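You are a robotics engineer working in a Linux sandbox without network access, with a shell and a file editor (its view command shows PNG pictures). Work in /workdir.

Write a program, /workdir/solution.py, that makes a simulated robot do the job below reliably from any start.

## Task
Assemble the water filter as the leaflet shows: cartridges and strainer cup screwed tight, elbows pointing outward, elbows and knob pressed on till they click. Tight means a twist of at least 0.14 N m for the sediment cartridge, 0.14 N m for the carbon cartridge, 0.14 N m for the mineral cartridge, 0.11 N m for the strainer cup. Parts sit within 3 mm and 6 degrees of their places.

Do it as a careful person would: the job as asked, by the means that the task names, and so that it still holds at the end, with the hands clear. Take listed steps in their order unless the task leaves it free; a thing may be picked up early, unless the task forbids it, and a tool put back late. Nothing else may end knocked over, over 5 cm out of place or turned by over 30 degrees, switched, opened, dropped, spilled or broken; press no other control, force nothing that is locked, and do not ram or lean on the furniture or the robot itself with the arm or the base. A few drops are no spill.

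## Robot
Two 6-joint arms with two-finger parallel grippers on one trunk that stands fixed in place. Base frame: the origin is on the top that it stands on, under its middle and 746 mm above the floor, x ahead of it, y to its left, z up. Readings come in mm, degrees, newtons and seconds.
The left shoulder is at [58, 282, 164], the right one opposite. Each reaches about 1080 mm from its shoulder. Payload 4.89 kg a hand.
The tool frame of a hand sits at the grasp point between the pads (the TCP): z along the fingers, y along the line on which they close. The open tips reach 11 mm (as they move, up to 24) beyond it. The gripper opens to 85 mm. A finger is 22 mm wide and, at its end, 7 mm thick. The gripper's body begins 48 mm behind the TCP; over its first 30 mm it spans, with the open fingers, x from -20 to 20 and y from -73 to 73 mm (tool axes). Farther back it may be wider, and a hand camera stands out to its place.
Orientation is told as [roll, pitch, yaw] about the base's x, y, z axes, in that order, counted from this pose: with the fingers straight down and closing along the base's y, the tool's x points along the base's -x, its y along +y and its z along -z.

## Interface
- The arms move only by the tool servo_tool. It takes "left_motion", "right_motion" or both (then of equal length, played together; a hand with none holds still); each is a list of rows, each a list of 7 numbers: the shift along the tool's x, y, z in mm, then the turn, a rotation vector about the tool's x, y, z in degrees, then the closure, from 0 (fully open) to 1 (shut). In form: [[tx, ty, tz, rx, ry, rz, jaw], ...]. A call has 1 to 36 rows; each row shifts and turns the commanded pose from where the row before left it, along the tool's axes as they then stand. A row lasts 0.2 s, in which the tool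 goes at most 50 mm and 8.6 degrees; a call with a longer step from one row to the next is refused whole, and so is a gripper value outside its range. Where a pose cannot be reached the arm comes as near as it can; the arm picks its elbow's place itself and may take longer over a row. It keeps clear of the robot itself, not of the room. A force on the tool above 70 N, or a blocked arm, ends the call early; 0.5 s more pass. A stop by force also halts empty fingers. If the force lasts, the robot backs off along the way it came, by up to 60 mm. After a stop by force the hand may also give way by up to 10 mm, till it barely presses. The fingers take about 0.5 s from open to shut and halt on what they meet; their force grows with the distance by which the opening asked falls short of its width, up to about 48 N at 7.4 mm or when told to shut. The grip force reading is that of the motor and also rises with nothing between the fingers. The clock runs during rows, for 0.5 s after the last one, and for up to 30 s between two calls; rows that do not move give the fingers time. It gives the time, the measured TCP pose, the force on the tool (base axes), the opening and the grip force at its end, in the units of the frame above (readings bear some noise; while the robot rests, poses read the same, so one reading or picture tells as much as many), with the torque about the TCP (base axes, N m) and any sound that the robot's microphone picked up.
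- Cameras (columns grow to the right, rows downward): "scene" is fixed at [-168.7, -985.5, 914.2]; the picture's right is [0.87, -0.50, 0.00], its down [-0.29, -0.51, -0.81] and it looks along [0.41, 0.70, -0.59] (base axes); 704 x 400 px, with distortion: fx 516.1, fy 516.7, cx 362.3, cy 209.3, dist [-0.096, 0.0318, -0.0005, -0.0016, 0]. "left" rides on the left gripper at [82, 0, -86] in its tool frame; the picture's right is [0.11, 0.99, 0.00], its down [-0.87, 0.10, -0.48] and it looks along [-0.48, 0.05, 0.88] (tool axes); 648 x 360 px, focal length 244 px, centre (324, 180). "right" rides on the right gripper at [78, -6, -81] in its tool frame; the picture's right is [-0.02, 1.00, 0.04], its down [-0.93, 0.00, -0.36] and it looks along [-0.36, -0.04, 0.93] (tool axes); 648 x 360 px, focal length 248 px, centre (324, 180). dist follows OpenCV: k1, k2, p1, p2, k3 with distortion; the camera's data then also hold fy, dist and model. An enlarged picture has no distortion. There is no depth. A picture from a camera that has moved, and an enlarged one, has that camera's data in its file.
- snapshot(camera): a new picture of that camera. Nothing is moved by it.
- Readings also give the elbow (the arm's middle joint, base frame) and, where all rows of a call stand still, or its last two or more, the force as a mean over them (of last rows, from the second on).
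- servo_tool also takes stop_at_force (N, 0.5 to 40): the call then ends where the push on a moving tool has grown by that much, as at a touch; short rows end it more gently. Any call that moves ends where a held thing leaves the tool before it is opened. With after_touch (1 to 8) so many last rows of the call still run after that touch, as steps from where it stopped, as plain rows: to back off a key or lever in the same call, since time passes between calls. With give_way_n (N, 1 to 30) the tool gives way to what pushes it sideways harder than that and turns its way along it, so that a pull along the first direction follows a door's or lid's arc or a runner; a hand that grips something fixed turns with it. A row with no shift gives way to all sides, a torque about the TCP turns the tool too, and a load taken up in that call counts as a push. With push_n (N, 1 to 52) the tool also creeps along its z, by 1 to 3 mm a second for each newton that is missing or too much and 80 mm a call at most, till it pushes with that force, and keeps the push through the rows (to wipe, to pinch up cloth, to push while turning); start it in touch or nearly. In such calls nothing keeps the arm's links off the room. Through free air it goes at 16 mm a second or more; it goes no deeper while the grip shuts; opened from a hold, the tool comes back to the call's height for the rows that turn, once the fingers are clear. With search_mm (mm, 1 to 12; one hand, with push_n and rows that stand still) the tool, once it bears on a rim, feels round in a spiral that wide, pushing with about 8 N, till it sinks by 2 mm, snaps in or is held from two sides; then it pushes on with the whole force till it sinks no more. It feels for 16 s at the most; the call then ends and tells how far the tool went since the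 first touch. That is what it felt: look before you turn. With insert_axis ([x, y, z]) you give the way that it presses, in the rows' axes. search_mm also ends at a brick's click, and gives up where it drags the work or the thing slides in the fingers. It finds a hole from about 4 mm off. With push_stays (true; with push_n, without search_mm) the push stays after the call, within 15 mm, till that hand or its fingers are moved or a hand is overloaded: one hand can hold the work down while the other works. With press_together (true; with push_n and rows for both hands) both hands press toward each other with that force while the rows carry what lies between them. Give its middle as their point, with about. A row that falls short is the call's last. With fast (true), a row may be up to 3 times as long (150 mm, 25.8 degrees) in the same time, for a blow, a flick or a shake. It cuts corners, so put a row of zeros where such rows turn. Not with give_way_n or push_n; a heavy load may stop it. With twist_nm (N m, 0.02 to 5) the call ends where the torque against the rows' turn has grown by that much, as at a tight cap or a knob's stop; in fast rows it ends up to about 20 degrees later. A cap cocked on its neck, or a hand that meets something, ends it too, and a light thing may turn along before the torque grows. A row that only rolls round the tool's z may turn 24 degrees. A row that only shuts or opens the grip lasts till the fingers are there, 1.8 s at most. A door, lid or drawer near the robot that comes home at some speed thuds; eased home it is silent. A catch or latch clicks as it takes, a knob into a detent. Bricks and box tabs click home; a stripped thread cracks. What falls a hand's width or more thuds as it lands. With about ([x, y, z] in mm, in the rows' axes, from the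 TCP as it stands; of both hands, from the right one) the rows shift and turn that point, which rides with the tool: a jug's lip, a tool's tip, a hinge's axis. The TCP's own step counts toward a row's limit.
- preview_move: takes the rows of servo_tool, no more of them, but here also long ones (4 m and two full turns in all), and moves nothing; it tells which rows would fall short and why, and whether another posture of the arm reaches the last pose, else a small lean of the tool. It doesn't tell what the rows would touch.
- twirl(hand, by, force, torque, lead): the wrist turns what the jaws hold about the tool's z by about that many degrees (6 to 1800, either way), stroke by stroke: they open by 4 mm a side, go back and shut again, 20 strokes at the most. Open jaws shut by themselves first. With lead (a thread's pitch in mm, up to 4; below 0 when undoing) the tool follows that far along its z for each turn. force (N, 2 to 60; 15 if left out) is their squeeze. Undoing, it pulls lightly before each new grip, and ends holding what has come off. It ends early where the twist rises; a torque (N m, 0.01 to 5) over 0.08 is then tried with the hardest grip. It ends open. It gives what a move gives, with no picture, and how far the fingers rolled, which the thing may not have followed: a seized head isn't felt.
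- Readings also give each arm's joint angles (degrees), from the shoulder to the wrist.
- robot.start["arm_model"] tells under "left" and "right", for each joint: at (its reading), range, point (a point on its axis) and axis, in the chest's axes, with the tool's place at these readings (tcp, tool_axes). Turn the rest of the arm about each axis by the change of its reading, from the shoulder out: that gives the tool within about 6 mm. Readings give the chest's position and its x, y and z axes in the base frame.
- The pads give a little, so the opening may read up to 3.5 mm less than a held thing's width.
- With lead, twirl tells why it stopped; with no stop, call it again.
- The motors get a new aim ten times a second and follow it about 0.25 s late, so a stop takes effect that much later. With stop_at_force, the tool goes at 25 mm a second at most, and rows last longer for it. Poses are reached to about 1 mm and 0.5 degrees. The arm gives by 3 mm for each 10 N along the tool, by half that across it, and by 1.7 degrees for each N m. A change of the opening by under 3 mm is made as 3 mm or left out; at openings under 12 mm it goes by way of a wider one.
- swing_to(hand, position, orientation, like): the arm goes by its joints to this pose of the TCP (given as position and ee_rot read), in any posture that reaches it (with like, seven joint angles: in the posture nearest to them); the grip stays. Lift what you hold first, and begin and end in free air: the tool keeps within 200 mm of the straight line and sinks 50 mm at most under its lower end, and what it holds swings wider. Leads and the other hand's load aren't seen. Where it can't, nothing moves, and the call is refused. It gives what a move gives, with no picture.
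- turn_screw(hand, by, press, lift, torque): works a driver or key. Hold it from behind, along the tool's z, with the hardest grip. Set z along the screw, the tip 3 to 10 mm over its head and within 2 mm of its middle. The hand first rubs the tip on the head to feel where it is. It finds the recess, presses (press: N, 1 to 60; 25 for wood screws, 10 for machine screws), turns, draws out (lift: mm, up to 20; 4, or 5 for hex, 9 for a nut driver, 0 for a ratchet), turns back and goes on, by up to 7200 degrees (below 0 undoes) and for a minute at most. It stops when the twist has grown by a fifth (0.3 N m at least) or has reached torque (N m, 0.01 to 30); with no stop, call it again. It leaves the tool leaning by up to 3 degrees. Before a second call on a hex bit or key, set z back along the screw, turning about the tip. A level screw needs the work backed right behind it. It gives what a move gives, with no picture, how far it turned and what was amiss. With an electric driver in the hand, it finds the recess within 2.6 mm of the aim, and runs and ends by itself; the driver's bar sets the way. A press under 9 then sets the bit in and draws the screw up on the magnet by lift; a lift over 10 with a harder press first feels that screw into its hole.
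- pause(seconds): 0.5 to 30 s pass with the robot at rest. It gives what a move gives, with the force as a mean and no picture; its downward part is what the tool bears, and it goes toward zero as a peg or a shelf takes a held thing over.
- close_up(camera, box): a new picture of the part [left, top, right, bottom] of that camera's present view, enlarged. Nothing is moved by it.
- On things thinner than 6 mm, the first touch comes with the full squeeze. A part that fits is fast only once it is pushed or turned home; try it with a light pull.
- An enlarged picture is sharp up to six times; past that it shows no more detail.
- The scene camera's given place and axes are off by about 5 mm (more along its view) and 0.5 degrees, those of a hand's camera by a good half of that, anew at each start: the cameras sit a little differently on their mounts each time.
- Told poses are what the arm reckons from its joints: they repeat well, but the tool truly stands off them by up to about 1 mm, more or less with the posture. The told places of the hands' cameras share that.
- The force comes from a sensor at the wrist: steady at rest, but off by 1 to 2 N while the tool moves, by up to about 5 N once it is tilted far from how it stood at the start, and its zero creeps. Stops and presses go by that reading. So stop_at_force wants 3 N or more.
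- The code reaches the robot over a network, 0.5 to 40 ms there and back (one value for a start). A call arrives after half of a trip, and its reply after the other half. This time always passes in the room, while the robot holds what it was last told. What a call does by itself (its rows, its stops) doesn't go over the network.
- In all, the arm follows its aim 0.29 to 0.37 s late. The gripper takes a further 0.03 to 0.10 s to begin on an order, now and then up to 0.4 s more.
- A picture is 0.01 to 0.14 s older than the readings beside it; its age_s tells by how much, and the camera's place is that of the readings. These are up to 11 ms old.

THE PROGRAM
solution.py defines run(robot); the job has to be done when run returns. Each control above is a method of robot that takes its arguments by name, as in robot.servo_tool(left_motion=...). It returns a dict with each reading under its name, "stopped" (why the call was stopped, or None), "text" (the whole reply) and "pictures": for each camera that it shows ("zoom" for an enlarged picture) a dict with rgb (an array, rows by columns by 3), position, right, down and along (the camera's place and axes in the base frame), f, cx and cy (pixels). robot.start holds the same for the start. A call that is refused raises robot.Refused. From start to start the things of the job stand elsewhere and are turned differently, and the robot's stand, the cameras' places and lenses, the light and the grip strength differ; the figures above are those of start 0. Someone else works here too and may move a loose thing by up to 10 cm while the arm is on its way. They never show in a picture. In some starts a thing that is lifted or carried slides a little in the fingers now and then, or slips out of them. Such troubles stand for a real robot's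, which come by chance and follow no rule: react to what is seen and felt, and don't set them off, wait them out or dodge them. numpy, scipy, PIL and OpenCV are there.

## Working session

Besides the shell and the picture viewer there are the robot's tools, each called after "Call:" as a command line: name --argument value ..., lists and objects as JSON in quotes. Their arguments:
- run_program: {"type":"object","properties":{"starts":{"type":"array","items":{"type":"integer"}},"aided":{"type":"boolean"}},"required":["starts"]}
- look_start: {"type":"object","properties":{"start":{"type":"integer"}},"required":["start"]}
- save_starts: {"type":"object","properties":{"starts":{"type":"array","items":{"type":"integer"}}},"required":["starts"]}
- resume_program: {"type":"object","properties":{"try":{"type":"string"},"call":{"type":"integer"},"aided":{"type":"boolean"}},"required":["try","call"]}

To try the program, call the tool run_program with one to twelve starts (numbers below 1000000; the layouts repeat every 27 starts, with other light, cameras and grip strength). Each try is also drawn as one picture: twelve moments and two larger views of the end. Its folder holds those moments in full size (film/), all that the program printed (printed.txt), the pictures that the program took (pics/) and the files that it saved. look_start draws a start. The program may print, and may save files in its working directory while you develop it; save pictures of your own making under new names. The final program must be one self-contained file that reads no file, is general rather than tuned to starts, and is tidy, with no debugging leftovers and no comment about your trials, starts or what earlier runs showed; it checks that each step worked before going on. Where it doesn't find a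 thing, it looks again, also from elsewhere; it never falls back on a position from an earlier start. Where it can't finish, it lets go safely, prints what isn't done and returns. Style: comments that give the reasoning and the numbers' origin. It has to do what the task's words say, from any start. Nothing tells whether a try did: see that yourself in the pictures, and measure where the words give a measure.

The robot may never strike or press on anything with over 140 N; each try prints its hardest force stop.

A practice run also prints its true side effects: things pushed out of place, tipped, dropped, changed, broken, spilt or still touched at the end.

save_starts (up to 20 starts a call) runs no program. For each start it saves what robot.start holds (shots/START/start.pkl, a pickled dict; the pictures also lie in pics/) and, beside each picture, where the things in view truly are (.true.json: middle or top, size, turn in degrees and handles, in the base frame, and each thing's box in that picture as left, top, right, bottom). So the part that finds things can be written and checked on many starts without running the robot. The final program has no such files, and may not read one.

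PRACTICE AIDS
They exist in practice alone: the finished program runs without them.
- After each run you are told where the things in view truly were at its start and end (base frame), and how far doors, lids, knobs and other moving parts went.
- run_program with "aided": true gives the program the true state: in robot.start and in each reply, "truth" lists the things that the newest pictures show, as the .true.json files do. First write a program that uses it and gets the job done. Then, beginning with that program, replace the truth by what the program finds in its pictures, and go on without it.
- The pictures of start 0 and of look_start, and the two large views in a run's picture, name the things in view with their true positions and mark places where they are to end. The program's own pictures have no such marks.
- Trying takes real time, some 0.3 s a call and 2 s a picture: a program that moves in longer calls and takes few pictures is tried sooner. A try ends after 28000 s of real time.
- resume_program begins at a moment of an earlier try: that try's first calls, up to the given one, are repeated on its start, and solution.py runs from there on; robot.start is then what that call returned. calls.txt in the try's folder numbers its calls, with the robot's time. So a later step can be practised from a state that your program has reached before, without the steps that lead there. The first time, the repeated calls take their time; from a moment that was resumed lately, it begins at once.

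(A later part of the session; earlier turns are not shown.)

```bash
cd /workdir && cat src/20_shapes.py src/25_kit.py src/30_kin.py
```

```text
# ---------------------------------------------------------------------------
# What the things look like
# ---------------------------------------------------------------------------

class Shape:
    """A thing's edges, colours and solids in its own frame, whose origin is under its foot."""

    def __init__(self, name, spacing):
        self.name, self.spacing = name, spacing  # spacing: mm between the samples of an edge
        self.edges = np.zeros((0, 6))  # point, direction
        self.flanks = np.zeros((0, 8))  # of round faces: point on the axis, axis, radius, taper
        self.spots, self.paints = np.zeros((0, 3)), []
        self.surface, self.solids = np.zeros((1, 3)), []

    def add_slab(self, frame, half_x, half_y, thickness):
        """A slab whose top face lies round the frame's origin."""
        self.solids.append(block(frame, (-half_x, -half_y, -thickness), (half_x, half_y, 0)))
        corners = carry(frame, np.array([(1, 1, 0), (-1, 1, 0), (-1, -1, 0), (1, -1, 0)]) * [half_x, half_y, 0])
        for a, b in zip(corners, np.roll(corners, 1, axis=0)):
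            self.edges = np.r_[self.edges, [[*point, *unit(b - a)] for point in between(a, b, self.spacing)]]

    def add_ring(self, frame, radius, z):
        out = spokes(max(12, round(math.tau * radius / self.spacing)))
        ring = np.c_[carry(frame, radius * out + z * Z), np.cross(Z, out) @ frame[:3, :3].T]
        self.edges = np.r_[self.edges, ring]

    def add_spots(self, points, paint):
        self.spots = np.r_[self.spots, points]
        self.paints += [paint] * len(points)

    def add_turned(self, frame, outline):
        """A body of revolution about the frame's z. The outline runs upward by its corners
        (radius, z, paint of the face that follows); every corner shows as a ring."""
        for (r0, z0, paint), (r1, z1, _) in zip(outline, outline[1:] + outline[-1:]):
            if r0:
                self.add_ring(frame, r0, z0)
            if z1 > z0:
                taper = (r1 - r0) / (z1 - z0)
                self.solids.append(drum(frame, (r0 + r1) / 2, z0, z1, taper))
                for r, z in between((r0, z0), (r1, z1), self.spacing):
                    self.flanks = np.r_[self.flanks, [[*carry(frame, z * Z), *frame[:3, 2], r, taper]]]
                for r, z in spaced((r0, z0), (r1, z1), 2.5 * self.spacing):
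                    self.surface = np.r_[self.surface, carry(frame, r * spokes(24) + z * Z)]
            if paint:
                for r, z in between((r0, z0), (r1, z1), 3 * self.spacing):
                    self.add_spots(carry(frame, r * spokes(math.ceil(2 * r / self.spacing)) + z * Z), paint)

    def height(self):
        return self.edges[:, 2].max()

    def outline(self, eyes):
        """Edge points, their directions and whether they show, for each of several eyes. A round
        face adds the two lines along which the line of sight grazes it."""
        foot, axis, radius, taper = np.split(self.flanks, [3, 6, 7], axis=1)
        sight = eyes[:, None] - foot
        along = (sight * axis).sum(axis=-1, keepdims=True)
        toward = sight - along * axis
        cosine = (radius + taper * along) / np.maximum(np.linalg.norm(toward, axis=-1, keepdims=True), 1e-6)
        grazed = np.abs(cosine[..., 0]) < 1
        aside = np.sqrt(np.maximum(1 - cosine ** 2, 0)) * np.cross(axis, unit(toward))
        rows = [np.broadcast_to(self.edges, (len(eyes), *self.edges.shape))]
        for out in (cosine * unit(toward) + aside, cosine * unit(toward) - aside):
            rows.append(np.concatenate([foot + radius * out, unit(axis + taper * out)], axis=-1))
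        points, directions = np.split(np.concatenate(rows, axis=1), 2, axis=-1)
        shows = np.c_[np.ones((len(eyes), len(self.edges)), bool), grazed, grazed]
        return points, directions, shows & self.in_sight(points, eyes)

    def in_sight(self, points, eyes):
        points, eyes = np.broadcast_arrays(points, eyes[:, None])
        hidden = Obstacles(self.solids).hide(points.reshape(-1, 3), eyes.reshape(-1, 3))
        return ~hidden.reshape(points.shape[:2])


def spokes(count):
    angles = np.arange(count) * math.tau / count
    return np.c_[np.cos(angles), np.sin(angles), np.zeros(count)]


def between(a, b, step):
    points = spaced(np.array(a, float), b, step)
    return (points[1:] + points[:-1]) / 2


class Thing:
    """A shape at a place. The whole kit comes larger or smaller by one common scale."""

    def __init__(self, shape, frame, scale):
        self.shape, self.frame, self.scale = shape, frame, scale

    def at(self, points):
        return carry(self.frame, self.scale * np.asarray(points, float))

    def moved_to(self, frame):
        return Thing(self.shape, frame, self.scale)

    def middle(self):
        return self.at(self.shape.height() / 2 * Z)

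    def surface(self):
        return self.at(self.shape.surface)

    def resting(self, turn):
        """Its frame when it is turned so and rests on the base frame's origin."""
        tipped = self.moved_to(pose(turn))
        return pose(turn, -np.r_[tipped.middle()[:2], tipped.surface()[:, 2].min()])

    def balls(self):
        return np.c_[self.surface(), np.full(len(self.shape.surface), 2)]

    def lean(self):
        return angle_between(self.frame[:3, 2], Z)

    def solids(self, padding=0.0):
        return [solid.placed(self.frame, self.scale, padding) for solid in self.shape.solids]


# ---------------------------------------------------------------------------
# The kit. Its sizes, at scale 1, were measured in close-ups.
# ---------------------------------------------------------------------------

DECK = 34.0  # height of the manifold's top
DISC = 2.0  # thickness of the coloured discs on it
BOARD_TOP = 10.0
# The manifold's studs: x, y, radius, height; and the radius and colour of the disc round each.
STUDS = [(-80, 28, 5.3, 15, 29, "yellow"), (0, 28, 5.3, 15, 29, "black"),
         (80, 28, 5.3, 15, 29, "green"), (-102, -42, 4.8, 14.5, 16, "red"),
         (102, -42, 4.8, 14.5, 16, "blue"), (36, -42, 3.3, 12.3, 12, "grey")]
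SPOUT_END = np.array([22.1, 0, 27])  # on an elbow
ELBOW_SIDES = [rot(Y, 94) @ rot(Z, roll) for roll in (82, -82)]  # lying on collar, head and spout


class Part(Shape):
    """A loose part. Its foot goes to `seat` on the manifold, where it is "screwed", "pressed" or
    just "set". Less than `entry` above that, it has got past the rim of its port. Fingers may take
    it at the `grip_heights`; the first is best, with their tips `inset` beyond it."""

    def __init__(self, name, spacing, seat, fastening, entry, grip_heights, inset):
        super().__init__(name, spacing)
        self.seat, self.fastening, self.entry = np.array(seat), fastening, entry
        self.grip_heights, self.inset = grip_heights, inset
        self.spout = None  # if it has one, along its x: the heading wanted on the manifold

    def rests(self):
        """The ways in which it comes to rest, close enough together for a fit to take over."""
        yaws = [rot(Z, yaw) for yaw in range(0, 360, 12)]
        if self.spout is None:
            ends = [np.eye(3)] if self is MESH else [np.eye(3), rot(Y, 180)]
            return ends + [yaw @ rot(X, 90) for yaw in yaws]
        return [yaw @ rest for yaw in yaws for rest in (np.eye(3), *ELBOW_SIDES)]


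def cartridge(name, colour, x):
    part = Part(f"{name} cartridge", 4, (x, 28, DECK + DISC + 1), "screwed",
                entry=11.2, grip_heights=(96, 78, 55, 32), inset=12)
    part.add_turned(pose(), [(7, 0, None), (19.8, 0, "grey"), (19.8, 13.2, colour),
                             (24.2, 18, colour), (24.2, 29.8, "white"), (24.2, 70.2, colour),
                             (24.5, 104, colour), (21, 110, colour), (0, 110, None)])
    return part


def mesh():
    part = Part("mesh strainer", 1.5, (-36, -42, DECK), "set",
                entry=5, grip_heights=(25, 16), inset=7)
    part.add_turned(pose(), [(0, 0, None), (7, 0, None), (7, 3, "grey"), (7, 27, None),
                             (7, 30.5, None), (5.7, 32, "white"), (0, 32, None)])
    return part


def cup():
    part = Part("strainer cup", 2, (-36, -42, DECK), "screwed",
                entry=8.5, grip_heights=(30, 21), inset=11)
    part.add_turned(pose(), [(12, 0, None), (16.8, 0, "grey"), (16.8, 12, None), (16, 12, None),
                             (15.9, 35, "grey"), (15.9, 40.2, None), (13.5, 42, "grey"),
                             (0, 42, None)])
    return part


def elbow(colour, x):
    part = Part(f"{colour} elbow", 2, (x, -42, DECK + DISC), "pressed",
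                entry=6, grip_heights=(28, 24, 20, 6), inset=10)
    part.add_turned(pose(), [(5.3, 0, None), (11.3, 0, colour), (11.3, 14, None), (9.7, 14, colour),
                             (9.7, 34.6, colour), (6.4, 38, colour), (0, 38, None)])
    part.add_turned(pose(rot(Y, 90), 27 * Z), [
        (7.8, 5, colour), (7.8, 18.8, None), (6.8, 18.8, None), (6.8, 22.1, None), (0, 22.1, None)])
    part.spout = 0 if x > 0 else 180
    return part


def knob():
    part = Part("flow knob", 2, (36, -42, DECK + DISC), "pressed",
                entry=6, grip_heights=(20, 16), inset=9)
    part.add_turned(pose(), [(0, 0, "teal"), (11, 0, "teal"), (11, 11.2, "teal"),
                             (14.7, 11.2, "teal"), (14.9, 23.4, None), (13.1, 26, "teal"),
                             (0, 26, None)])
    return part


def manifold():
    shape = Shape("manifold", 3)
    shape.add_slab(pose(place=31.5 * Z), 129.7, 69.7, 31.5)  # its rounded rim shows at this height
    shape.surface = shape.edges[:, :3] * [132 / 129.7, 72 / 69.7, 0]
    shape.solids += [block(pose(), (-126, -66, 0), (126, 66, DECK)),
                     block(pose(), (-132, -72, 0), (132, 72, 6))]
    shape.add_spots(lattice(np.arange(-120, 121, 20), [-13], [DECK]), "white")
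    for x, y, radius, height, disc, colour in STUDS:
        shape.add_turned(pose(place=(x, y, DECK)), [
            (disc, 0, None), (disc, DISC, colour), (radius, DISC, None), (radius, height, None),
            (0, height, None)])
    shape.add_turned(pose(place=(-36, -42, DECK)),
                     [(11.6, 0, None), (11.6, 10.4, None), (8.5, 10.4, None)])
    return shape


def board(name, half_x, half_y, pegs):
    shape = Shape(name, 4)
    shape.add_slab(pose(place=BOARD_TOP * Z), half_x, half_y, BOARD_TOP)
    shape.add_spots(lattice(spaced(8 - half_x, half_x - 8, 25), spaced(8 - half_y, half_y - 8, 25),
                            [BOARD_TOP]), "grey")
    for x, y, radius in pegs:
        shape.add_turned(pose(place=(x, y, BOARD_TOP)),
                         [(radius, 0, None), (radius, 7, None), (0, 7, None)])
    return shape


def leaflet():
    """An A3 sheet that leans back by 30 degrees, with steps for the stand behind it."""
    shape, sheet = Shape("leaflet", 6), pose(rot(X, 60), (0, 75, 135))
    shape.add_slab(sheet, 210, 150, 20)
    shape.add_spots(carry(sheet, lattice(spaced(-200, 200, 25), [-140, 0, 140], [0])), "grey")
    shape.solids += [block(pose(), (-210, front, 0), (210, 195, 1.7 * front))
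                     for front in range(20, 141, 30)]
    return shape


MANIFOLD, LEAFLET, MESH, CUP = manifold(), leaflet(), mesh(), cup()
BOARDS = (board("cartridge board", 45, 120, [(0, -80, 4.5), (0, 0, 4.5), (0, 80, 4.5)]),
          board("fittings board", 75, 105, [(30, 70, 4), (-35, -70, 4), (35, 0, 12)]))
# In the leaflet's order.
PARTS = (cartridge("sediment", "yellow", -80), cartridge("carbon", "black", 0),
         cartridge("mineral", "green", 80), MESH, CUP, elbow("red", -102), elbow("blue", 102),
         knob())

# ---------------------------------------------------------------------------
# The arms: joints, and the room that links and gripper take
# ---------------------------------------------------------------------------

HANDS = ("left", "right")
OTHER = {"left": "right", "right": "left"}
SIDE = {"left": 1, "right": -1}
MIRROR = {hand: np.diag([1.0, SIDE[hand], 1.0]) for hand in HANDS}
FULL_OPENING = 85.0

# The left arm, as robot.start["arm_model"] describes it; the right one is its mirror image.
ARM_ROOT = np.array([60.0, 420.0, 164.0])
UPPER_ARM, FOREARM, WRIST_LINK, TOOL_LENGTH = 425.0, 392.0, 100.0, 242.0
UPPER_ARM_ASIDE, FOREARM_ASIDE, WRIST_ASIDE = 138.0, 7.0, 134.0
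# The model's ranges less a reserve. The fifth joint stays off 0 and 180, where the wrist locks.
JOINT_LOW = np.array([-120.0, -70.0, 12.0, -60.0, 22.0, -172.0])
JOINT_HIGH = np.array([120.0, 105.0, 153.0, 265.0, 158.0, 172.0])


def arm_frames(joints):
    """Of the left arm: its plane's axes, the elbow and wrist in them, and the wrist's axes."""
    lean, bend = np.radians([joints[1], joints[1] + joints[2]])
    plane = rot(Z, -joints[0])
    elbow = UPPER_ARM * np.array([math.sin(lean), 0, math.cos(lean)])
    wrist = elbow + FOREARM * np.array([math.sin(bend), 0, math.cos(bend)])
    return plane, elbow, wrist, plane @ rot(Y, joints[1] + joints[2] - joints[3])


def tool_pose(hand, joints):
    plane, _, wrist, axes = arm_frames(joints)
    turn = axes @ rot(X, joints[4] - 90) @ rot(Z, joints[5]) @ DOWN
    place = (ARM_ROOT + plane @ (wrist - WRIST_ASIDE * Y) + WRIST_LINK * axes[:, 0]
             + TOOL_LENGTH * turn[:, 2])
    return pose(MIRROR[hand] @ turn @ MIRROR[hand], MIRROR[hand] @ place)


def joints_for(hand, tool):
    """The joint angles for a tool pose, elbow up and wrist unflipped; None if out of reach."""
    turn = MIRROR[hand] @ tool[:3, :3] @ MIRROR[hand]
    centre = MIRROR[hand] @ tool[:3, 3] - TOOL_LENGTH * turn[:, 2] - ARM_ROOT
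    ahead_squared = centre[0] ** 2 + centre[1] ** 2 - WRIST_ASIDE ** 2
    if ahead_squared < 100.0 ** 2:  # nearer to its own axis the first joint would whip round
        return None
    ahead = math.sqrt(ahead_squared)
    swivel = heading(centre) + heading([ahead, WRIST_ASIDE])
    rest = rot(Z, -swivel) @ turn @ DOWN
    pitch = math.atan2(rest[0, 2], rest[2, 2])
    out, up = ahead - WRIST_LINK * math.cos(pitch), centre[2] + WRIST_LINK * math.sin(pitch)
    cosine = (out ** 2 + up ** 2 - UPPER_ARM ** 2 - FOREARM ** 2) / (2 * UPPER_ARM * FOREARM)
    if abs(cosine) > 1:
        return None
    bend = math.acos(cosine)
    lean = math.atan2(out, up) - math.atan2(FOREARM * math.sin(bend), UPPER_ARM + FOREARM * cosine)
    joints = np.degrees([math.radians(wrapped(-swivel)), lean, bend, lean + bend - pitch,
                         math.acos(np.clip(rest[1, 2], -1, 1)), math.atan2(rest[1, 0], rest[1, 1])])
    return joints if np.all((joints >= JOINT_LOW) & (joints <= JOINT_HIGH)) else None


def tip_reach(opening):
    """How far the fingertips stand beyond the TCP. They swing on links of 57 mm; this gives
    the data sheet's 11 mm when open and 24 mm when shut."""
    return math.sqrt(57.15 ** 2 - (opening / 2 - 5.5) ** 2) - 32.6


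def gripper_boxes(opening, lens):
    """The gripper as boxes (low corner, high corner, safety margin) in the tool's axes, pads
    first. Sizes are the data sheet's or were read off pictures of one hand by the other."""
    tip, half = tip_reach(opening), opening / 2
    finger = [((-11, half, tip - 38), (11, half + 7, tip), 0),  # pad
              ((-11, half + 7, tip - 38), (11, half + 13, tip - 6), 0),  # its backing
              ((-16, half, tip - 55), (16, half + 31, tip - 38), 2),  # knuckle
              ((-18, 0, -66), (18, max(half + 31, half / 2 + 50), min(tip - 55, -40)), 2),  # links
              ((-20, 0, -96), (20, 63 + half / 6, -66), 2)]  # cranks
    boxes = []
    for low, high, margin in finger:
        boxes.append((np.array(low, float), np.array(high, float), margin))
        boxes.append((np.array([low[0], -high[1], low[2]], float),
                      np.array([high[0], -low[1], high[2]], float), margin))
    boxes.append((np.array([-54.0, -16, -122]), np.array([-20.0, 16, -84]), 3))  # plug housing
    boxes.append((lens + [-40, -15, -38], lens + [17, 15, 3], 6))  # camera and bracket
    return boxes


def gripper_points(opening, lens):
    """Rows of (x, y, z, radius) that cover the gripper; close-set on the fingers."""
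    rows = []
    for low, high, margin in gripper_boxes(opening, lens):
        points = lattice(*(spaced(a, b, 12 if margin else 4.5) for a, b in zip(low, high)))
        points = points[np.any((points == low) | (points == high), axis=1)]
        rows.append(np.c_[points, np.full(len(points), margin)])
    rows.append([(0, 0, z, 41) for z in range(-118, -200, -16)])  # round body, 75 mm across
    return np.vstack(rows)


def arm_links(hand, joints):
    """The links as (end, end, radius): shoulder, upper arm, elbow, forearm, three of the wrist."""
    plane, elbow, wrist, axes = arm_frames(joints)

    def at(point, aside):
        return ARM_ROOT + plane @ (point - aside * Y)

    centre = at(wrist, WRIST_ASIDE) + WRIST_LINK * axes[:, 0]
    along = -(axes @ rot(X, joints[4] - 90))[:, 2]
    links = [(ARM_ROOT, at(0 * X, 172), 66),
             (at(0 * X, UPPER_ARM_ASIDE), at(elbow, UPPER_ARM_ASIDE), 54),
             (at(elbow, 160), at(elbow, FOREARM_ASIDE), 62),
             (at(elbow, FOREARM_ASIDE), at(wrist, FOREARM_ASIDE), 42),
             (at(wrist, -15), at(wrist, WRIST_ASIDE), 44),
             (at(wrist, WRIST_ASIDE) - 20 * axes[:, 0], centre, 44),
             (centre - 32 * along, centre + 50 * along, 44)]
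    return [(MIRROR[hand] @ a, MIRROR[hand] @ b, radius) for a, b, radius in links]


def link_balls(links):
    return np.vstack([np.c_[points, np.full(len(points), radius)]
                      for points, radius in ((spaced(a, b, 30), r) for a, b, r in links)])
```

```bash
cd /workdir && cat src/35_room.py src/40_view.py
```

```text
# ---------------------------------------------------------------------------
# Keeping clear: what one arm must not meet, and ways round it
# ---------------------------------------------------------------------------

SELF_MARGIN = 22.0  # preview_move reports a shortfall from about this near to the other links
LINK_MARGIN = 10.0  # the rims of the wrist's housings stand out of the capsules by this much
TALLEST = 135.0  # the top of a large cartridge that stands on its board
CRUISE = TALLEST + 55  # for the TCP, so that the fingers pass above that at any slant
CEILING = 765.0  # a shelf hangs on the wall from about 780 mm up


def resting_joints(swivel=0.0):
    """Folded back over its own foot with the hand turned outward, an arm leaves the table free."""
    return np.array([swivel, -45.0, 105.0, 60.0, 128.0, 0.0])


def mast():
    """The post between the arms, with its bracket and the mast that leans back from it."""
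    return [drum(pose(), 64, -20, 60), drum(pose(), 50, 0, 110),
            block(pose(), (-120, -37, 85), (76, 37, 122)),
            rod(np.array([15.0, 0, 110]), np.array([-220.0, 0, 820]), 42)]


def feet():
    """The arms' feet on their plates."""
    places = [pose(place=MIRROR[hand] @ ARM_ROOT * [1, 1, 0]) for hand in HANDS]
    return [solid for place in places for solid in (
        drum(place, 64 + SELF_MARGIN, 0, 250), drum(place, 78 + SELF_MARGIN, 0, 50),
        block(place, (-100, -100, -20), (100, 100, 2)))]


class Room:
    """What stands round one arm: the things on the table, the robot and the other arm."""

    def __init__(self, hand, things, lenses, other_joints):
        self.hand, self.lens, other = hand, lenses[hand], OTHER[hand]
        tool = tool_pose(other, other_joints)
        other_arm = [rod(*link) for link in arm_links(other, other_joints)]
        other_arm += [block(tool, low, high)
                      for low, high, _ in gripper_boxes(FULL_OPENING, lenses[other])]
        other_arm.append(drum(tool, 40, -200, -96))
        fixed = mast() + [solid.placed(pose(), padding=SELF_MARGIN) for solid in other_arm]
        shelf = block(pose(), (250, -FAR, CEILING), (FAR, FAR, FAR))
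        self.obstacles = Obstacles(things + fixed + feet() + [shelf])
        # The shoulder swings round low enough to meet a standing cartridge, but never the table.
        self.by_shoulder = Obstacles([solid for solid in things if solid.half[0] < FAR] + fixed)
        self.grippers, self.gaps = {}, {}

    def gripper(self, opening):
        key = round(opening * 2) / 2
        if key not in self.grippers:
            self.grippers[key] = gripper_points(key, self.lens)
        return self.grippers[key]

    def gap(self, joints, opening, load=None):
        """The least room left round arm, gripper and load (balls in the tool's axes). The robot
        guards its own links, so a little room beyond their margin counts threefold."""
        if joints is None:
            return -FAR
        links, tool = arm_links(self.hand, joints), tool_pose(self.hand, joints)
        own_arm = [rod(a, b, radius + SELF_MARGIN) for a, b, radius in links[:4]]
        gap = min(self.by_shoulder.gap(link_balls(links[:3])),
                  self.obstacles.gap(link_balls(links[3:])) - LINK_MARGIN,
                  3 * Obstacles(own_arm[:2]).gap(link_balls(links[4:])))
        if gap < -SELF_MARGIN:
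            return gap
        gripper, own_arm = self.gripper(opening), Obstacles(own_arm)
        fingers = gripper[:, 3] == 0
        for group in (gripper[fingers], gripper[~fingers], load):
            if group is not None:
                balls = np.c_[carry(tool, group[:, :3]), group[:, 3]]
                gap = min(gap, self.obstacles.gap(balls, max(gap, 0)), 3 * own_arm.gap(balls, 10))
        return gap

    def gap_at(self, tool, opening):
        key = (*tool[:3, :3].round(2).flat, *tool[:3, 3].round(1), round(opening * 2))
        if key not in self.gaps:
            self.gaps[key] = self.gap(joints_for(self.hand, tool), opening)
        return self.gaps[key]

    def leg_is_clear(self, start, goal, opening, load):
        """Whether turning the joints evenly from start to goal keeps 12 mm of room, which covers
        the corners that the arm cuts. Near an end that has less, that end's room has to do."""
        ends = [tool_pose(self.hand, joints) for joints in (start, goal)]
        length = (np.linalg.norm(ends[1][:3, 3] - ends[0][:3, 3])
                  + 2.5 * np.abs(goal - start).max())  # a degree moves the camera about 2.5 mm
        first, last = (min(self.gap(joints, opening, load), 12) - 1 for joints in (start, goal))
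        shares = spaced(0, 1, 18 / max(length, 1))[1:-1]
        return all(self.gap(start + share * (goal - start), opening, load)
                   >= min(12, first + 0.05 * share * length, last + 0.05 * (1 - share) * length)
                   for share in np.r_[shares[::4], np.delete(shares, np.s_[::4])])

    def raised(self, joints, height, opening, load):
        """The joints once the tool has risen straight to this height, or as far as is free."""
        tool, least = tool_pose(self.hand, joints), min(self.gap(joints, opening, load), 12) - 1
        for rise in spaced(0, max(height - tool[2, 3], 0), 25)[1:]:
            above = joints_for(self.hand, shifted(tool, rise * Z))
            if self.gap(above, opening, load) < least:
                break
            joints = above
        return joints

    def detours(self, start, goal, opening, load):
        """Grows a tree of random legs from each end, none lower than the ends, till they join."""
        def nearest(tree, joints):
            return min(tree, key=lambda branch: np.linalg.norm(branch[-1] - joints))

        lowest = min(tool_pose(self.hand, joints)[2, 3] for joints in (start, goal))
        dice, trees = np.random.default_rng(0), ([[start]], [[goal]])
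        for spread, side in zip(np.linspace(10, 45, 400), itertools.cycle((0, 1))):
            aim = start + dice.uniform(0, 1, 6) * (goal - start) + dice.normal(0, spread, 6)
            branch = nearest(trees[side], aim)
            tool = tool_pose(self.hand, spaced(branch[-1], aim, 45)[1])
            tip = joints_for(self.hand, tool)
            if (tool[2, 3] > lowest - 20 and self.gap(tip, opening, load) > 12
                    and self.leg_is_clear(branch[-1], tip, opening, load)):
                trees[side].append([*branch, tip])
                rest = nearest(trees[1 - side], tip)
                if self.leg_is_clear(tip, rest[-1], opening, load):
                    yield [*branch, tip, *reversed(rest)][::-1 if side else 1]

    def routes(self, start, goal, opening, load=None):
        """Ways from start to goal, as joint waypoints. Since a part may have been moved unseen, an
        empty hand passes above them all. A load goes as low as it can, so that it can't fall far."""
        ends = np.array([tool_pose(self.hand, joints)[:3, 3] for joints in (start, goal)])
        if math.dist(*ends) < 60 and self.leg_is_clear(start, goal, opening, load):
            yield [start, goal]
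        lowest, tops = max(ends[:, 2].min(), CRUISE if load is None else 0), [(start, goal)]
        for height in lowest + np.arange(0, 201, 40):
            a, b = (self.raised(joints, height, opening, load) for joints in tops[-1])
            if not all(self.leg_is_clear(*leg, opening, load) for leg in ((start, a), (b, goal))):
                break
            tops.append((a, b))
            if self.leg_is_clear(a, b, opening, load):
                yield [start, a, b, goal]
        for way in self.detours(*tops[:3][-1], opening, load):
            yield [start, *way, goal]


# ---------------------------------------------------------------------------
# Pictures, and fitting shapes to them
# ---------------------------------------------------------------------------

DARK = 30.0  # added before the logarithm, so that the grain in dark areas isn't blown up
CHANCE = 0.3  # how well a wrongly placed edge matches on average
# The kit's colours: hue, and how far light and cameras may shift it.
HUES = {"red": (2, 22), "yellow": (45, 18), "green": (125, 35), "teal": (172, 32),
        "blue": (221, 20)}
PAINTS = [*HUES, "grey", "white", "black"]


def joined(pictures):
    """One picture from close-ups taken from one place: (tones, focal length, centre). Tones are
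    logarithms, so that the close-ups' different exposures can be evened out where they overlap."""
    focal = min(picture["f"] for picture in pictures)
    corners = [(np.array([(0, 0), picture["rgb"].shape[1::-1]]) - [picture["cx"], picture["cy"]])
               * focal / picture["f"] for picture in pictures]
    low, high = np.min(corners, axis=(0, 1)), np.max(corners, axis=(0, 1))
    width, height = np.round(high - low).astype(int)
    tones = np.full((height, width, 3), np.nan, np.float32)
    gains = [np.zeros(3, np.float32)]
    for picture, (corner, far_corner) in zip(pictures, corners - low):
        zoom, (left, top) = focal / picture["f"], corner.astype(int)
        window = tones[top:math.ceil(far_corner[1]), left:math.ceil(far_corner[0])]
        tile = cv2.warpAffine(np.log(picture["rgb"] + np.float32(DARK)),
                              np.c_[zoom * np.eye(2), corner % 1 + (zoom - 1) / 2],
                              window.shape[1::-1], borderValue=(np.nan,) * 3)
        overlap = (window - tile)[np.isfinite(window + tile)[..., 0]]
        if overlap.size:
            gains.append(np.median(overlap, axis=0))
        np.copyto(window, tile + gains[-1], where=np.isnan(window))
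    tones -= np.mean(gains, axis=0)
    return tones, focal, -low - 0.5


def edge_slopes(tones):
    """The gradients with their angle doubled, so that light-to-dark and dark-to-light count alike.
    An edge that just stands out from the grain has the length 100."""
    doubled = np.zeros((*tones.shape[:2], 2), np.float32)
    for channel in range(3):
        dx, dy = (cv2.patchNaNs(cv2.Sobel(tones[..., channel], -1, *order, scale=1 / 8))
                  for order in ((1, 0), (0, 1)))
        doubled[..., 0] += (dx + dy) * (dx - dy)
        doubled[..., 1] += 2 * dx * dy
    cv2.GaussianBlur(doubled, (3, 3), 0.6, dst=doubled)
    steepness = np.sqrt(np.hypot(doubled[..., :1], doubled[..., 1:]))
    grain = max(3 * np.median(steepness[::4, ::4]), 0.025)
    doubled /= steepness * (grain / 100) + 1e-9
    return doubled.astype(np.int16)


def paint_evidence(rgb):
    """For each paint, how much each pixel speaks for (above zero) or against it. The limits are
    wide because light and colour cast vary; edges decide, paints only tell like shapes apart."""
    def rising(values, low, high):
        return np.clip((values - low) / (high - low), 0, 1)

    hue, saturation, value = cv2.split(cv2.cvtColor(rgb, cv2.COLOR_RGB2HSV))
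    vivid = rising(saturation, 0.12, 0.3)
    pale = rising(saturation * value / (value + 15), 0.38, 0.15)
    for middle, spread in HUES.values():
        yield vivid * rising(np.abs(wrapped(hue - middle)), spread + 8, spread - 8) - 0.4
    for plain in (pale, pale * rising(value, 50, 110), pale * rising(value, 150, 70)):
        yield 0.7 * (plain - 0.7)


class Camera:
    """A hand's camera. Its mount and colour cast are corrected once it has seen the manifold."""

    def __init__(self, picture, tool):
        axes = Rotation.from_matrix(np.c_[picture["right"], picture["down"], picture["along"]])
        self.mount = inverse(tool) @ pose(axes.as_matrix(), picture["position"])
        self.focal, self.size = picture["f"], np.array(picture["rgb"].shape[1::-1])
        self.cast = np.ones(3, np.float32)


class View:
    """A picture from a hand's camera, with the solids of the robot that stood in its way."""

    def __init__(self, pictures, tool, camera, blockers):
        self.tool, self.camera, self.blockers = tool, camera, blockers
        tones, self.focal, self.centre = joined(pictures)
        cv2.GaussianBlur(tones, (5, 5), 0.8, dst=tones)
        self.slopes, self.is_blank = edge_slopes(tones), np.isnan(tones[..., 0])
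        self.rgb = cv2.convertScaleAbs(np.fmax(np.exp(tones, tones), DARK, tones), beta=-DARK)
        self.charts = {}

    def chart(self, cell):
        """Evidence (in hundredths) for edges of eight directions, then for each paint, in cells of
        so many pixels. Where edges run every way, as in print, none of them counts."""
        if cell not in self.charts:
            u, v = cv2.split(self.slopes)
            length, around = np.hypot(u, v), np.ones((2 * cell + 1,) * 2, np.uint8)
            steeps = (cv2.dilate(a * u + b * v - length, around)[::cell, ::cell].clip(0)
                      for a, b, _ in 2 * spokes(8).astype(np.float32))
            edges = [steep ** 2 / (steep ** 2 + 100 ** 2) for steep in steeps]
            clutter = np.maximum(sum(edges) / len(edges), CHANCE)
            layers = itertools.chain((edge - clutter for edge in edges),
                                     paint_evidence(self.rgb[::cell, ::cell] / self.camera.cast))
            chart = np.array([np.round(100 * layer).astype(np.int8) for layer in layers])
            chart[:, self.is_blank[::cell, ::cell]] = 0
            self.charts = {cell: np.pad(chart, ((0, 0), (1, 1), (1, 1)))}  # they are large
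        return self.charts[cell]

    def frame(self):
        return self.tool @ self.camera.mount

    def pixels(self, points):
        local = carry(inverse(self.frame()), points)
        return local[..., :2] / np.maximum(local[..., 2:], 1) * self.focal + self.centre

    def contains(self, pixels):
        return np.all((pixels > 3) & (pixels < np.array(self.rgb.shape[1::-1]) - 4), axis=-1)

    def colours_of(self, thing, others=()):
        """Which of the thing's paint spots show, and the colours at all of them."""
        spots, solids = thing.at(thing.shape.spots), [*self.blockers, *thing.solids(), *others]
        pixels = self.pixels(spots)
        shows = self.contains(pixels) & ~Obstacles(solids).hide(spots, self.frame()[:3, 3])
        columns, rows = pixels.round().astype(int).T * shows
        return shows, self.rgb[rows, columns].astype(np.float32)

    def match(self, thing, reach, others):
        """Pairs the thing's edges with the picture's, looking about `reach` mm to each side.
        Gives the points, the directions across the edges, the offsets found and their trust."""
        eye = self.frame()[:3, 3]
        own_eye = carry(inverse(thing.frame), [eye]) / thing.scale
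        points, directions, shows = thing.shape.outline(own_eye)
        points, directions = thing.at(points[shows]), directions[shows] @ thing.frame[:3, :3].T
        seen = self.contains(self.pixels(points))
        seen[seen] = ~Obstacles([*self.blockers, *others]).hide(points[seen], eye, shrink=-1)
        if not seen.any():
            return np.zeros((0, 3)), np.zeros((0, 3)), np.zeros(0), np.zeros(0)
        points, directions = points[seen], directions[seen]
        across = unit(np.cross(points - eye, directions))
        pixel = np.mean((points - eye) @ self.frame()[:3, 2]) / self.focal  # in mm
        reach, step = max(reach, pixel), pixel / 1.5
        steps = step * np.arange(-math.ceil(4 * reach / pixel), math.ceil(4 * reach / pixel) + 1)
        at = self.pixels(points)
        probes = at[:, None] + steps[:, None] * (self.pixels(points + across) - at)[:, None]
        slopes = cv2.remap(self.slopes, probes.astype(np.float32), None, cv2.INTER_CUBIC) / 100
        u, v = unit(self.pixels(points + directions) - at).T
        aligned = slopes[..., 0] * (v * v - u * u)[:, None] - slopes[..., 1] * (2 * u * v)[:, None]
        steep = np.maximum(2 * aligned - np.linalg.norm(slopes, axis=2), 0)  # none if 30 degrees off
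        before, peak, after = steep[:, :-2], steep[:, 1:-1], steep[:, 2:]
        is_peak, bend = (peak > before) & (peak >= after), 2 * peak - before - after
        offsets = steps[1:-1] + is_peak * step * (after - before) / np.maximum(2 * bend, 1e-6)
        trust = is_peak * peak ** 2 / (peak ** 2 + 1) * np.exp(-0.5 * (offsets / reach) ** 2)
        best = np.arange(len(points)), trust.argmax(axis=1)
        return points, across, offsets[best], trust[best]


# How far a guess may be off: shifts along and turns about the base's axes, and scale.
FREE = (4, 4, 4, 12, 12, 12, 0)
UPRIGHT = (4, 4, 4, 0, 0, 12, 0)
FLAT = (4, 4, 0, 0, 0, 3, 0)
# How far each round of a fit looks for edges, in mm.
FINE, COARSE = (3, 2, 1.5, 1, 0.7, 0.5, 0.3, 0.3), (6, 5, 4, 3, 2, 1.5, 1, 1)


def fit(thing, views, freedom=FREE, reaches=FINE, others=(), remount=False):
    """Moves the thing till its edges lie on those in the views, by weighted least squares. With
    `remount` the camera's place on the hand, which the views share, is corrected as well."""
    freedom = np.r_[freedom, np.repeat([3, 0.5], 3) * remount]
    gone = np.zeros(len(freedom))
    for reach in reaches:
        middle, normal, pull = thing.middle(), np.eye(len(freedom)), -gone
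        for view in views:
            points, across, offsets, trust = view.match(thing, reach, others)
            axes, eye = view.frame()[:3, :3], view.frame()[:3, 3]
            effect = freedom * np.c_[
                across, np.radians(np.cross(points - middle, across)),
                (across * (points - middle)).sum(axis=1),
                -across @ axes, -np.radians(np.cross(points - eye, across)) @ axes]
            weighted = effect.T * trust / (2 * reach) ** 2
            normal, pull = normal + weighted @ effect, pull + weighted @ offsets
        step = np.linalg.solve(normal, pull)
        gone += step
        shift, spin, (growth,), slide, swivel = np.split(step * freedom, [3, 6, 7, 10])
        frame = turned(thing.frame, rot_by(spin), middle)
        frame = shifted(frame, shift + growth * (frame[:3, 3] - middle))
        thing = Thing(thing.shape, frame, thing.scale * (1 + growth))
        views[0].camera.mount = views[0].camera.mount @ pose(rot_by(swivel), slide)
    return thing


def sweep(thing, frames, shifts, views, step, samples):
    """The evidence for the thing in each of the frames (rows), shifted by each shift (columns)."""
    shape, axes, places = thing.shape, frames[:, :3, :3], frames[:, :3, 3]
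    spots = np.broadcast_to(shape.spots, (len(frames), *shape.spots.shape))
    paints = np.tile([8 + PAINTS.index(paint) for paint in shape.paints], (len(frames), 1))
    scores = np.zeros((len(frames), len(shifts)), np.float32)
    # Within a patch of the table the thing shows much the same outline.
    patches = (shifts - shifts.min(axis=0)) // 130 @ [1, 100, 0]
    for view, patch in itertools.product(views, np.unique(patches)):
        camera, here = view.frame(), shifts[patches == patch]
        sight = camera[:3, 3] - here.mean(axis=0)
        cell = max(1, round(0.5 * step * view.focal / camera[2, 3]))
        chart = view.chart(cell)
        eyes = np.einsum("fi,fij->fj", sight - places, axes) / thing.scale
        points, directions, shows = shape.outline(eyes)
        shows = np.c_[shows, shape.in_sight(shape.spots, eyes)]
        to_camera = axes.transpose(0, 2, 1) @ camera[:3, :3]
        points = (thing.scale * np.hstack([points, spots]) @ to_camera
                  + ((places - sight) @ camera[:3, :3])[:, None])
        across = np.cross(points[:, :directions.shape[1]], directions @ to_camera)
        headings = np.round(np.arctan2(across[..., 1], across[..., 0]) * 8 / math.pi)
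        layers = np.c_[headings.astype(int) % 8, paints]
        # An even pick of what shows, weighted to stand for all of it.
        weights = shows.sum(axis=1) / samples
        picks = np.take_along_axis(np.argsort(~shows, axis=1, kind="stable"),
                                   np.outer(weights, np.arange(samples) + 0.5).astype(int), 1)
        lens = np.c_[view.focal * X, view.focal * Y, [*(view.centre + 1.5 * cell), cell]]
        moves = (lens @ camera[:3, :3].T @ (here - here.mean(axis=0)).T).astype(np.float32)
        for row, pick in enumerate(picks):
            placed = (lens @ points[row, pick].T).astype(np.float32)
            u, v, depth = placed[:, :, None] + moves[:, None]
            cells = ((v / depth).clip(0, chart.shape[1] - 1).astype(np.int32) * chart.shape[2]
                     + (u / depth).clip(0, chart.shape[2] - 1).astype(np.int32))
            found = chart.take(cells + layers[row, pick, None] * chart[0].size)
            scores[row, patches == patch] += found.sum(axis=0, dtype=np.int32) * weights[row]
    return scores


def candidates(thing, turns, spots, views, step, count):
    """The likeliest placings of the thing, turned in one of these ways and resting on one of these
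    spots, which lie `step` apart. A quick first pass leaves few spots for the thorough one."""
    frames = np.array([thing.resting(turn) for turn in turns])
    batches = np.array_split(frames, math.ceil(len(frames) / 32))  # to spare memory
    if len(spots) > 1500:
        quick = [sweep(thing, batch, spots, views, step, 24).max(axis=0) for batch in batches]
        spots = spots[np.argsort(-np.max(quick, axis=0))[:1500]]
    scores = np.vstack([sweep(thing, batch, spots, views, step, 120) for batch in batches])
    for _ in range(count):
        row, column = np.unravel_index(scores.argmax(), scores.shape)
        yield thing.moved_to(shifted(frames[row], spots[column]))
        # What lies within 35 degrees and three steps of it would only give the same fit again.
        alike = np.einsum("aij,ij->a", turns, turns[row]) > 1 + 2 * math.cos(math.radians(35))
        scores[np.ix_(alike, np.linalg.norm(spots - spots[column], axis=1) < 3 * step)] = -np.inf


class Sighting:
    """A fitted thing with the evidence for it: `weight` in all, which ranks rival fits, and
    `quality` per sample in sight. Where paints count, a coloured thing is nothing without its
    colour. From close by they don't, since the hand's shadow takes the colour away."""

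    def __init__(self, thing, views, others, reach, painted):
        layers = np.array([PAINTS.index(paint) for paint in thing.shape.paints])
        evidence, colour = [np.zeros(20)], 0.0  # the zeros keep a glimpse from counting for much
        for view in views:
            evidence.append(view.match(thing, reach, others)[3] - CHANCE)
            if painted:
                shows, rgb = view.colours_of(thing, others)
                paints = np.vstack(list(paint_evidence(rgb[None] / view.camera.cast)))
                evidence.append(paints[layers[shows], shows])
                colour += evidence[-1][layers[shows] < len(HUES)].sum()
        evidence = np.concatenate(evidence) - (colour < 0)
        self.thing, self.weight, self.quality = thing, evidence.sum(), evidence.mean()


def best_fit(guesses, views, freedom=FREE, reaches=FINE, others=(), retries=0, painted=True):
    """The best of the fits from these guesses. Since a fit can stick on a neighbouring edge, it is
    then retried from a little aside."""
    def attempt(guess):
        thing = fit(guess, views, freedom, reaches, others)
        return Sighting(thing, views, others, max(reaches[-1], 0.5), painted)

    best = max(map(attempt, guesses), key=lambda sighting: sighting.weight)
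    for nudge in np.random.default_rng(0).normal(0, 0.6, (retries, 6)) * freedom[:6]:
        frame = turned(best.thing.frame, rot_by(nudge[3:]), best.thing.middle())
        rival = attempt(best.thing.moved_to(shifted(frame, nudge[:3])))
        if rival.weight > best.weight + 0.03 * abs(best.weight):
            best = rival
    return best


def colour_cast(thing, views):
    """How the camera tints the thing's white and grey faces, where they aren't overexposed."""
    colours = [np.full((1, 3), 100, np.float32)]
    for view in views:
        shows, rgb = view.colours_of(thing)
        colours.append(rgb[shows & np.isin(thing.shape.paints, ["white", "grey"])])
    colours = np.concatenate(colours)
    colours = colours[colours.max(axis=1) < 245]
    return np.median(colours / colours.mean(axis=1, keepdims=True), axis=0)
```

```bash
cd /workdir && cat src/45_table.py; cat src/60_arms.py src/65_pilot.py
```

```text
# ---------------------------------------------------------------------------
# What is known of the table
# ---------------------------------------------------------------------------

SEEN = 0.1  # the least quality of a sighting that is believed
SURELY_SEEN = 0.2  # wrong fits stay below this
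ALL_TURNS = Rotation.random(1500, random_state=0).as_matrix()


def squared(thing, noise=5.0):
    """A resting part without what is noise in its fit: if it stands, it stands straight, and a
    round one, whose roll can't be seen, has its x level."""
    turn, axis = thing.frame[:3, :3], thing.frame[:3, 2]
    if not noise < thing.lean() < 180 - noise:
        axis = np.sign(axis[2]) * Z
    if thing.shape.spout is None:
        level = unit(np.cross(Z, axis) + 1e-6 * X)
        squaring = np.c_[level, np.cross(axis, level), axis] @ turn.T
    else:
        squaring = turn_onto(turn[:, 2], axis)
    return thing.moved_to(turned(thing.frame, squaring, thing.middle()))


class Table:
    """The things as they were last seen."""

    def __init__(self):
        self.things = {}  # by shape
        self.mounted = []  # the parts that are done; they go with the manifold
        self.clicked = set()
        self.surveyed = False  # if not, a loose part may be anywhere

    def height(self):
        return self.things[MANIFOLD].frame[2, 3]

    def scale(self):
        return self.things[MANIFOLD].scale

    def seated(self, part):
        """The part as it is to sit on the manifold."""
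        base = self.things[MANIFOLD]
        return Thing(part, pose(base.frame[:3, :3] @ rot(Z, part.spout or 0), base.at(part.seat)), base.scale)

    def on_port(self, part):
        """The part at each stage of its way from the rim of its port to its seat."""
        seated = self.seated(part)
        return [seated.moved_to(shifted(seated.frame, up * Z)) for up in (0, 3, 6, 9, 12)]

    def misfit(self, thing):
        """How far a part is from its seat: mm to the side, mm above and degrees."""
        off = inverse(self.seated(thing.shape).frame) @ thing.frame
        angle = thing.lean() if thing.shape.spout is None else np.linalg.norm(turn_vector(off[:3, :3]))
        return np.linalg.norm(off[:2, 3]), off[2, 3], angle

    def is_on_port(self, thing):
        aside, above, angle = self.misfit(thing)
        return aside < 4 and above < thing.shape.entry * thing.scale and angle < 5

    def note(self, thing):
        self.things[thing.shape] = squared(thing) if thing.shape in PARTS else thing
        self.things.update({part: self.seated(part) for part in self.mounted})

    def solids(self, without=None):
        return [solid for shape, thing in self.things.items() if shape is not without for solid in thing.solids()]

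    def walls(self):
        """The wall runs close behind the leaflet's stand, askew by up to 7 degrees either way.
        Till the leaflet is seen, the arms keep out of where the two may stand."""
        if LEAFLET not in self.things:
            return [block(pose(), (490, -330, 0), (FAR, 440, 200)), block(pose(), (530, -330, 0), (FAR, 440, 275)),
                    block(pose(), (590, -FAR, -FAR), (FAR, FAR, FAR))]
        foot = self.things[LEAFLET].at((0, 210, 0))
        return [block(pose(rot(Z, skew), foot), (0, -FAR, -FAR), (FAR, FAR, FAR)) for skew in (-7, 7)]

    def obstacles(self, without=None, margin=0.0):
        """What an arm has to keep off, all but the faces that things lie on padded by the margin.
        A margin below zero lets the fingers nudge loose parts."""
        floor = self.height() if self.surveyed else TALLEST
        solids = self.walls() + [block(pose(), (-FAR, -FAR, -FAR), (FAR, FAR, floor))]
        for shape, thing in self.things.items():
            if shape in BOARDS:
                solids += thing.solids()[:1] + thing.solids(np.clip(margin, 0, 1.5))[1:]
            elif shape is not without:
                solids += thing.solids(margin if shape in PARTS and shape not in self.mounted else max(margin, 0))
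        return solids

    def spots(self, shape, area, step, heights):
        """Places in the area (two corners) on which a part could rest without being in something."""
        spots = lattice(*(np.arange(low, high, step) for low, high in np.transpose(area)), self.height() + self.scale() * np.array(heights))
        on_deck = Obstacles(self.things[MANIFOLD].solids()[:1]).distances(spots)[0] < 8
        spots = spots[on_deck | (spots[:, 2] < self.height() + DECK / 2)]
        for other in self.things.keys() - {shape, *BOARDS}:
            spots = spots[Obstacles(self.things[other].solids()).distances(spots + 8 * Z).min(axis=0) > 0]
        return spots

    def is_possible(self, thing):
        """Whether the thing would neither stick in the table or in another thing."""
        others = Obstacles([solid for shape, other in self.things.items()
                            if shape is not thing.shape and shape not in BOARDS for solid in other.solids()])
        return (thing.surface()[:, 2].min() > self.height() - 4
                and np.mean(others.distances(thing.surface()).min(axis=0) < 0) < 0.15)

    def grounded(self, thing):
        """Views from above tell heights least well, so the table or a board settles it."""
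        for level in (0, BOARD_TOP * self.scale()):
            gap = thing.surface()[:, 2].min() - self.height() - level
            if abs(gap) < 2.5:
                return thing.moved_to(shifted(thing.frame, -gap * Z))
        return thing

    def sight(self, shape, area, views):
        """The best sighting of a part or board in this area. A part may also be on its port."""
        model, others = Thing(shape, pose(), self.scale()), self.solids(shape)
        if shape in BOARDS:
            turns = [rot(Z, yaw) for yaw in range(0, 360, 4)]
            guesses = candidates(model, turns, self.spots(shape, area, 7, [0]), views, 7, 12)
            return best_fit(guesses, views, FLAT, COARSE, others)

        def best_among(turns, spots, known):
            guesses = [fit(guess, views, reaches=FINE[:3])
                       for guess in candidates(model, turns, spots, views, step, 14)]
            return best_fit([*filter(self.is_possible, guesses), *known], views, FREE, FINE[1:],
                            others, retries=12)

        step = 1 + shape.spacing
        spots = self.spots(shape, area, step, [0, BOARD_TOP, DECK])
        sighting = best_among(shape.rests(), spots, self.on_port(shape))
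        if sighting.quality < SEEN:
            return sighting
        # Once its place is known, it is tried every way round: it may lean on an edge or a peg.
        x, y, _ = sighting.thing.middle()
        low, near = sighting.thing.surface()[:, 2].min(), step * np.arange(-3, 4)
        spots = lattice(x + near, y + near, np.maximum(low + near[2:-1], self.height()))
        turns = ALL_TURNS[ALL_TURNS[:, 2, 2] > -0.5] if shape is MESH else ALL_TURNS
        sighting = best_among(turns, spots, [sighting.thing])
        if not 20 < sighting.thing.lean() < 160:
            # What seems to stand askew more likely stands straight, unless that fits much worse.
            rival = best_fit([squared(sighting.thing, 20)], views, UPRIGHT, FINE, others, retries=6)
            sighting = rival if rival.weight > 0.85 * sighting.weight else sighting
        sighting.thing = self.grounded(squared(sighting.thing))
        return sighting

# ---------------------------------------------------------------------------
# Driving the arms
# ---------------------------------------------------------------------------

ROWS_PER_CALL = 36
STIFFNESS = 3.3  # N for each mm that the arm gives along the tool
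TOUCH, BUMP = 4.0, 8.0  # N, meant and unmeant; the reading wanders by up to 2 while the tool moves


class Setback(Exception):
    """A step did not work out; the caller gets clear, looks again and retries."""


class NoWay(Setback):
    """A hand can't get to a pose. Nothing has moved."""


class Arms:
    """The robot's controls and its latest readings."""

    def __init__(self, robot):
        self.robot = robot
        self.readings = dict(robot.start)
        self.clicks = 0  # heard so far
        self.asked_opening = {hand: min(self.opening(hand), FULL_OPENING) for hand in HANDS}

    def call(self, control, **arguments):
        try:
            reply = getattr(self.robot, control)(**arguments)
        except self.robot.Refused as refusal:
            raise Setback(f"{control} was refused: {refusal}") from refusal
        self.readings.update(reply)
        self.clicks += bool(re.search("heard:.*(snap|click)", reply["text"]))
        return reply

    @staticmethod
    def expect_free(reply):
        if reply["stopped"]:
            raise Setback(reply["stopped"])

    def tool(self, hand):
        turn = Rotation.from_euler("xyz", self.readings[f"{hand}_ee_rot"], degrees=True)
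        return pose(turn.as_matrix() @ DOWN, self.readings[f"{hand}_position"])

    def joints(self, hand):
        """Reckoned from the pose where that works, since the angles read to 0.1 degree only."""
        joints = joints_for(hand, self.tool(hand))
        return np.delete(self.readings[f"{hand}_joint angles"], 2) if joints is None else joints

    def opening(self, hand):
        return self.readings[f"{hand}_gripper_width"]

    def force(self, hand):
        return np.array(self.readings[f"{hand}_contact_force"])

    def torque(self, hand):
        return np.array(self.readings[f"{hand}_torque"])

    def rows(self, hand, poses):
        jaw = float(np.clip(1 - self.asked_opening[hand] / FULL_OPENING, 0, 1))
        steps = [inverse(a) @ b for a, b in zip(poses, poses[1:])]
        return [np.r_[step[:3, 3], turn_vector(step[:3, :3]), jaw].tolist() for step in steps]

    def follow(self, hand, poses, still=2, **options):
        """Goes through the poses, the first being the present one. Rows are steps from the pose
        last commanded, so a few still rows let the arm settle till its reading equals that."""
        rows = self.rows(hand, list(poses) + [poses[-1]] * still)
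        reply = {"stopped": None}
        for first in range(0, len(rows), ROWS_PER_CALL):
            motion = {f"{hand}_motion": rows[first:first + ROWS_PER_CALL]}
            reply = self.call("servo_tool", **motion, **options)
            if reply["stopped"]:
                break
        return reply

    def line(self, hand, goal, step=20.0, turn=6.0, **options):
        """Straight to a pose, by at most `step` mm and `turn` degrees a row."""
        return self.follow(hand, straight(self.tool(hand), goal, step, turn), **options)

    def shift(self, hand, by, step=20.0, **options):
        return self.line(hand, shifted(self.tool(hand), by), step, **options)

    def jaws(self, hand, opening):
        self.asked_opening[hand] = min(opening, FULL_OPENING)
        return self.follow(hand, [self.tool(hand)])

    def reaches(self, hand, poses):
        """Whether the robot itself holds these poses, taken in turn from here, to be in reach."""
        picks = np.unique(np.linspace(0, len(poses) - 1, ROWS_PER_CALL).round().astype(int))
        rows = self.rows(hand, [self.tool(hand)] + [poses[i] for i in picks])
        return "fall short" not in self.call("preview_move", **{f"{hand}_motion": rows})["text"]


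def poses_along(hand, way, step=42.0, turn=8.0):
    """Tool poses a row apart along joint waypoints. The first and last row of each leg are
    halved, so that the arm neither jerks its load nor cuts the corner."""
    poses = [tool_pose(hand, way[0])]
    for start, goal in zip(way, way[1:]):
        shares = np.linspace(0, 1, 61)
        fine = [tool_pose(hand, start + share * (goal - start)) for share in shares]
        steps = [inverse(a) @ b for a, b in zip(fine, fine[1:])]
        used = np.cumsum([0] + [max(np.linalg.norm(s[:3, 3]) / step,
                                    np.linalg.norm(turn_vector(s[:3, :3])) / turn) for s in steps])
        if used[-1] > 1e-3:
            marks = spaced(0, used[-1], 1)
            marks = np.unique(np.r_[marks[1:], marks[1] / 2, used[-1] - marks[1] / 2])
            poses += [tool_pose(hand, start + share * (goal - start))
                      for share in np.interp(marks, used, shares)]
    return poses


class Pilot(Arms):
    """Takes the hands from place to place, round what is on the table."""

    def __init__(self, robot, table):
        super().__init__(robot)
        self.table = table
        self.cameras = {hand: Camera(robot.start["pictures"][hand], self.tool(hand)) for hand in HANDS}
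        self.lenses = {hand: self.cameras[hand].mount[:3, 3].copy() for hand in HANDS}

    def room(self, hand, without=None, margin=0.0):
        return Room(hand, self.table.obstacles(without, margin), self.lenses, self.joints(OTHER[hand]))

    def draw_in(self):
        """The hands start out by the wall. They rise above the leaflet and come straight back."""
        for hand in HANDS:
            tool = self.tool(hand)
            tool[2, 3] = max(tool[2, 3], 330)
            self.line(hand, tool)
            tool[:2, 3] = 400, SIDE[hand] * 270
            self.line(hand, tool, step=40)

    def travel(self, hand, goal, held=None):
        """Brings the tool to a pose; among the things, it comes down by feel. A held part is told
        in the tool's frame."""
        joints, room = joints_for(hand, goal), self.room(hand, held and held.shape)
        ways = [] if joints is None else room.routes(self.joints(hand), joints, self.opening(hand),
                                                     held and held.balls())
        way = next((way for way in itertools.islice(ways, 8)
                    if self.reaches(hand, poses_along(hand, way))), None)
        if way is None:
            raise NoWay(f"the {hand} hand finds no way")
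        if held or goal[2, 3] < CRUISE - 20:
            self.expect_free(self.follow(hand, poses_along(hand, way[:-1]), still=0))
            self.expect_free(self.follow(hand, poses_along(hand, way[-2:], step=12), stop_at_force=BUMP))
        else:
            self.expect_free(self.follow(hand, poses_along(hand, way), still=3))

    def park(self, hand, swivel=0):
        if np.abs(self.joints(hand) - resting_joints(swivel)).max() > 2:
            self.travel(hand, tool_pose(hand, resting_joints(swivel)))

    def make_way_for(self, hand, swivel=0):
        """Parks the other arm; if this one is in its way, this one first."""
        try:
            self.park(OTHER[hand], swivel)
        except NoWay:
            self.park(hand)
            self.park(OTHER[hand], swivel)

    def aim(self, hand, eye, target, yaw):
        """Brings the camera to about this place, with the target in the part of its picture that
        the fingers leave free. Tells whether there was a way."""
        mount, sight = self.cameras[hand].mount, unit(np.subtract(target, eye))
        for nearer, more in itertools.product((0, 30, 60), (0, 15, -15, 30, -30, 60, -60)):
            turn = rot(Z, yaw + more) @ DOWN
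            turn = turn_onto(turn @ mount[:3, :3] @ [0, -0.21, 1], sight) @ turn
            goal = pose(turn, eye + nearer * sight - turn @ mount[:3, 3])
            if self.room(hand).gap_at(goal, self.opening(hand)) > 5:
                with contextlib.suppress(NoWay):
                    self.travel(hand, goal)
                    return True
        return False

    def photograph(self, hand, points, grain):
        """A view of these points at `grain` mm a pixel, made of as many close-ups as that takes."""
        camera, tool, other = self.cameras[hand], self.tool(hand), OTHER[hand]
        local = carry(inverse(tool @ camera.mount), points)
        pixels = local[:, :2] / np.maximum(local[:, 2:], 1) * camera.focal + camera.size / 2
        low, high = np.clip([pixels.min(axis=0), pixels.max(axis=0)], 0, camera.size)
        tile = camera.size / np.clip(local[:, 2].mean() / camera.focal / grain, 1, 6)
        counts = np.maximum(np.ceil((high - low - 2) / (tile - 2)), 1)  # tiles overlap by two pixels
        first = (low + high - 2 - counts * (tile - 2)) / 2
        corners = np.clip(first + (tile - 2) * lattice(*map(np.arange, counts)), 0, camera.size - tile)
        pictures = [self.call("close_up", camera=hand, box=np.r_[corner, corner + tile].round(2).tolist())["pictures"]["zoom"]
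                    for corner in corners]
        links = arm_links(hand, self.joints(hand))[:4] + arm_links(other, self.joints(other))
        fingers = gripper_boxes(self.opening(hand), self.lenses[hand])[:-1]
        return View(pictures, tool, camera, [block(tool, low, high) for low, high, _ in fingers] + [rod(*link) for link in links])
```

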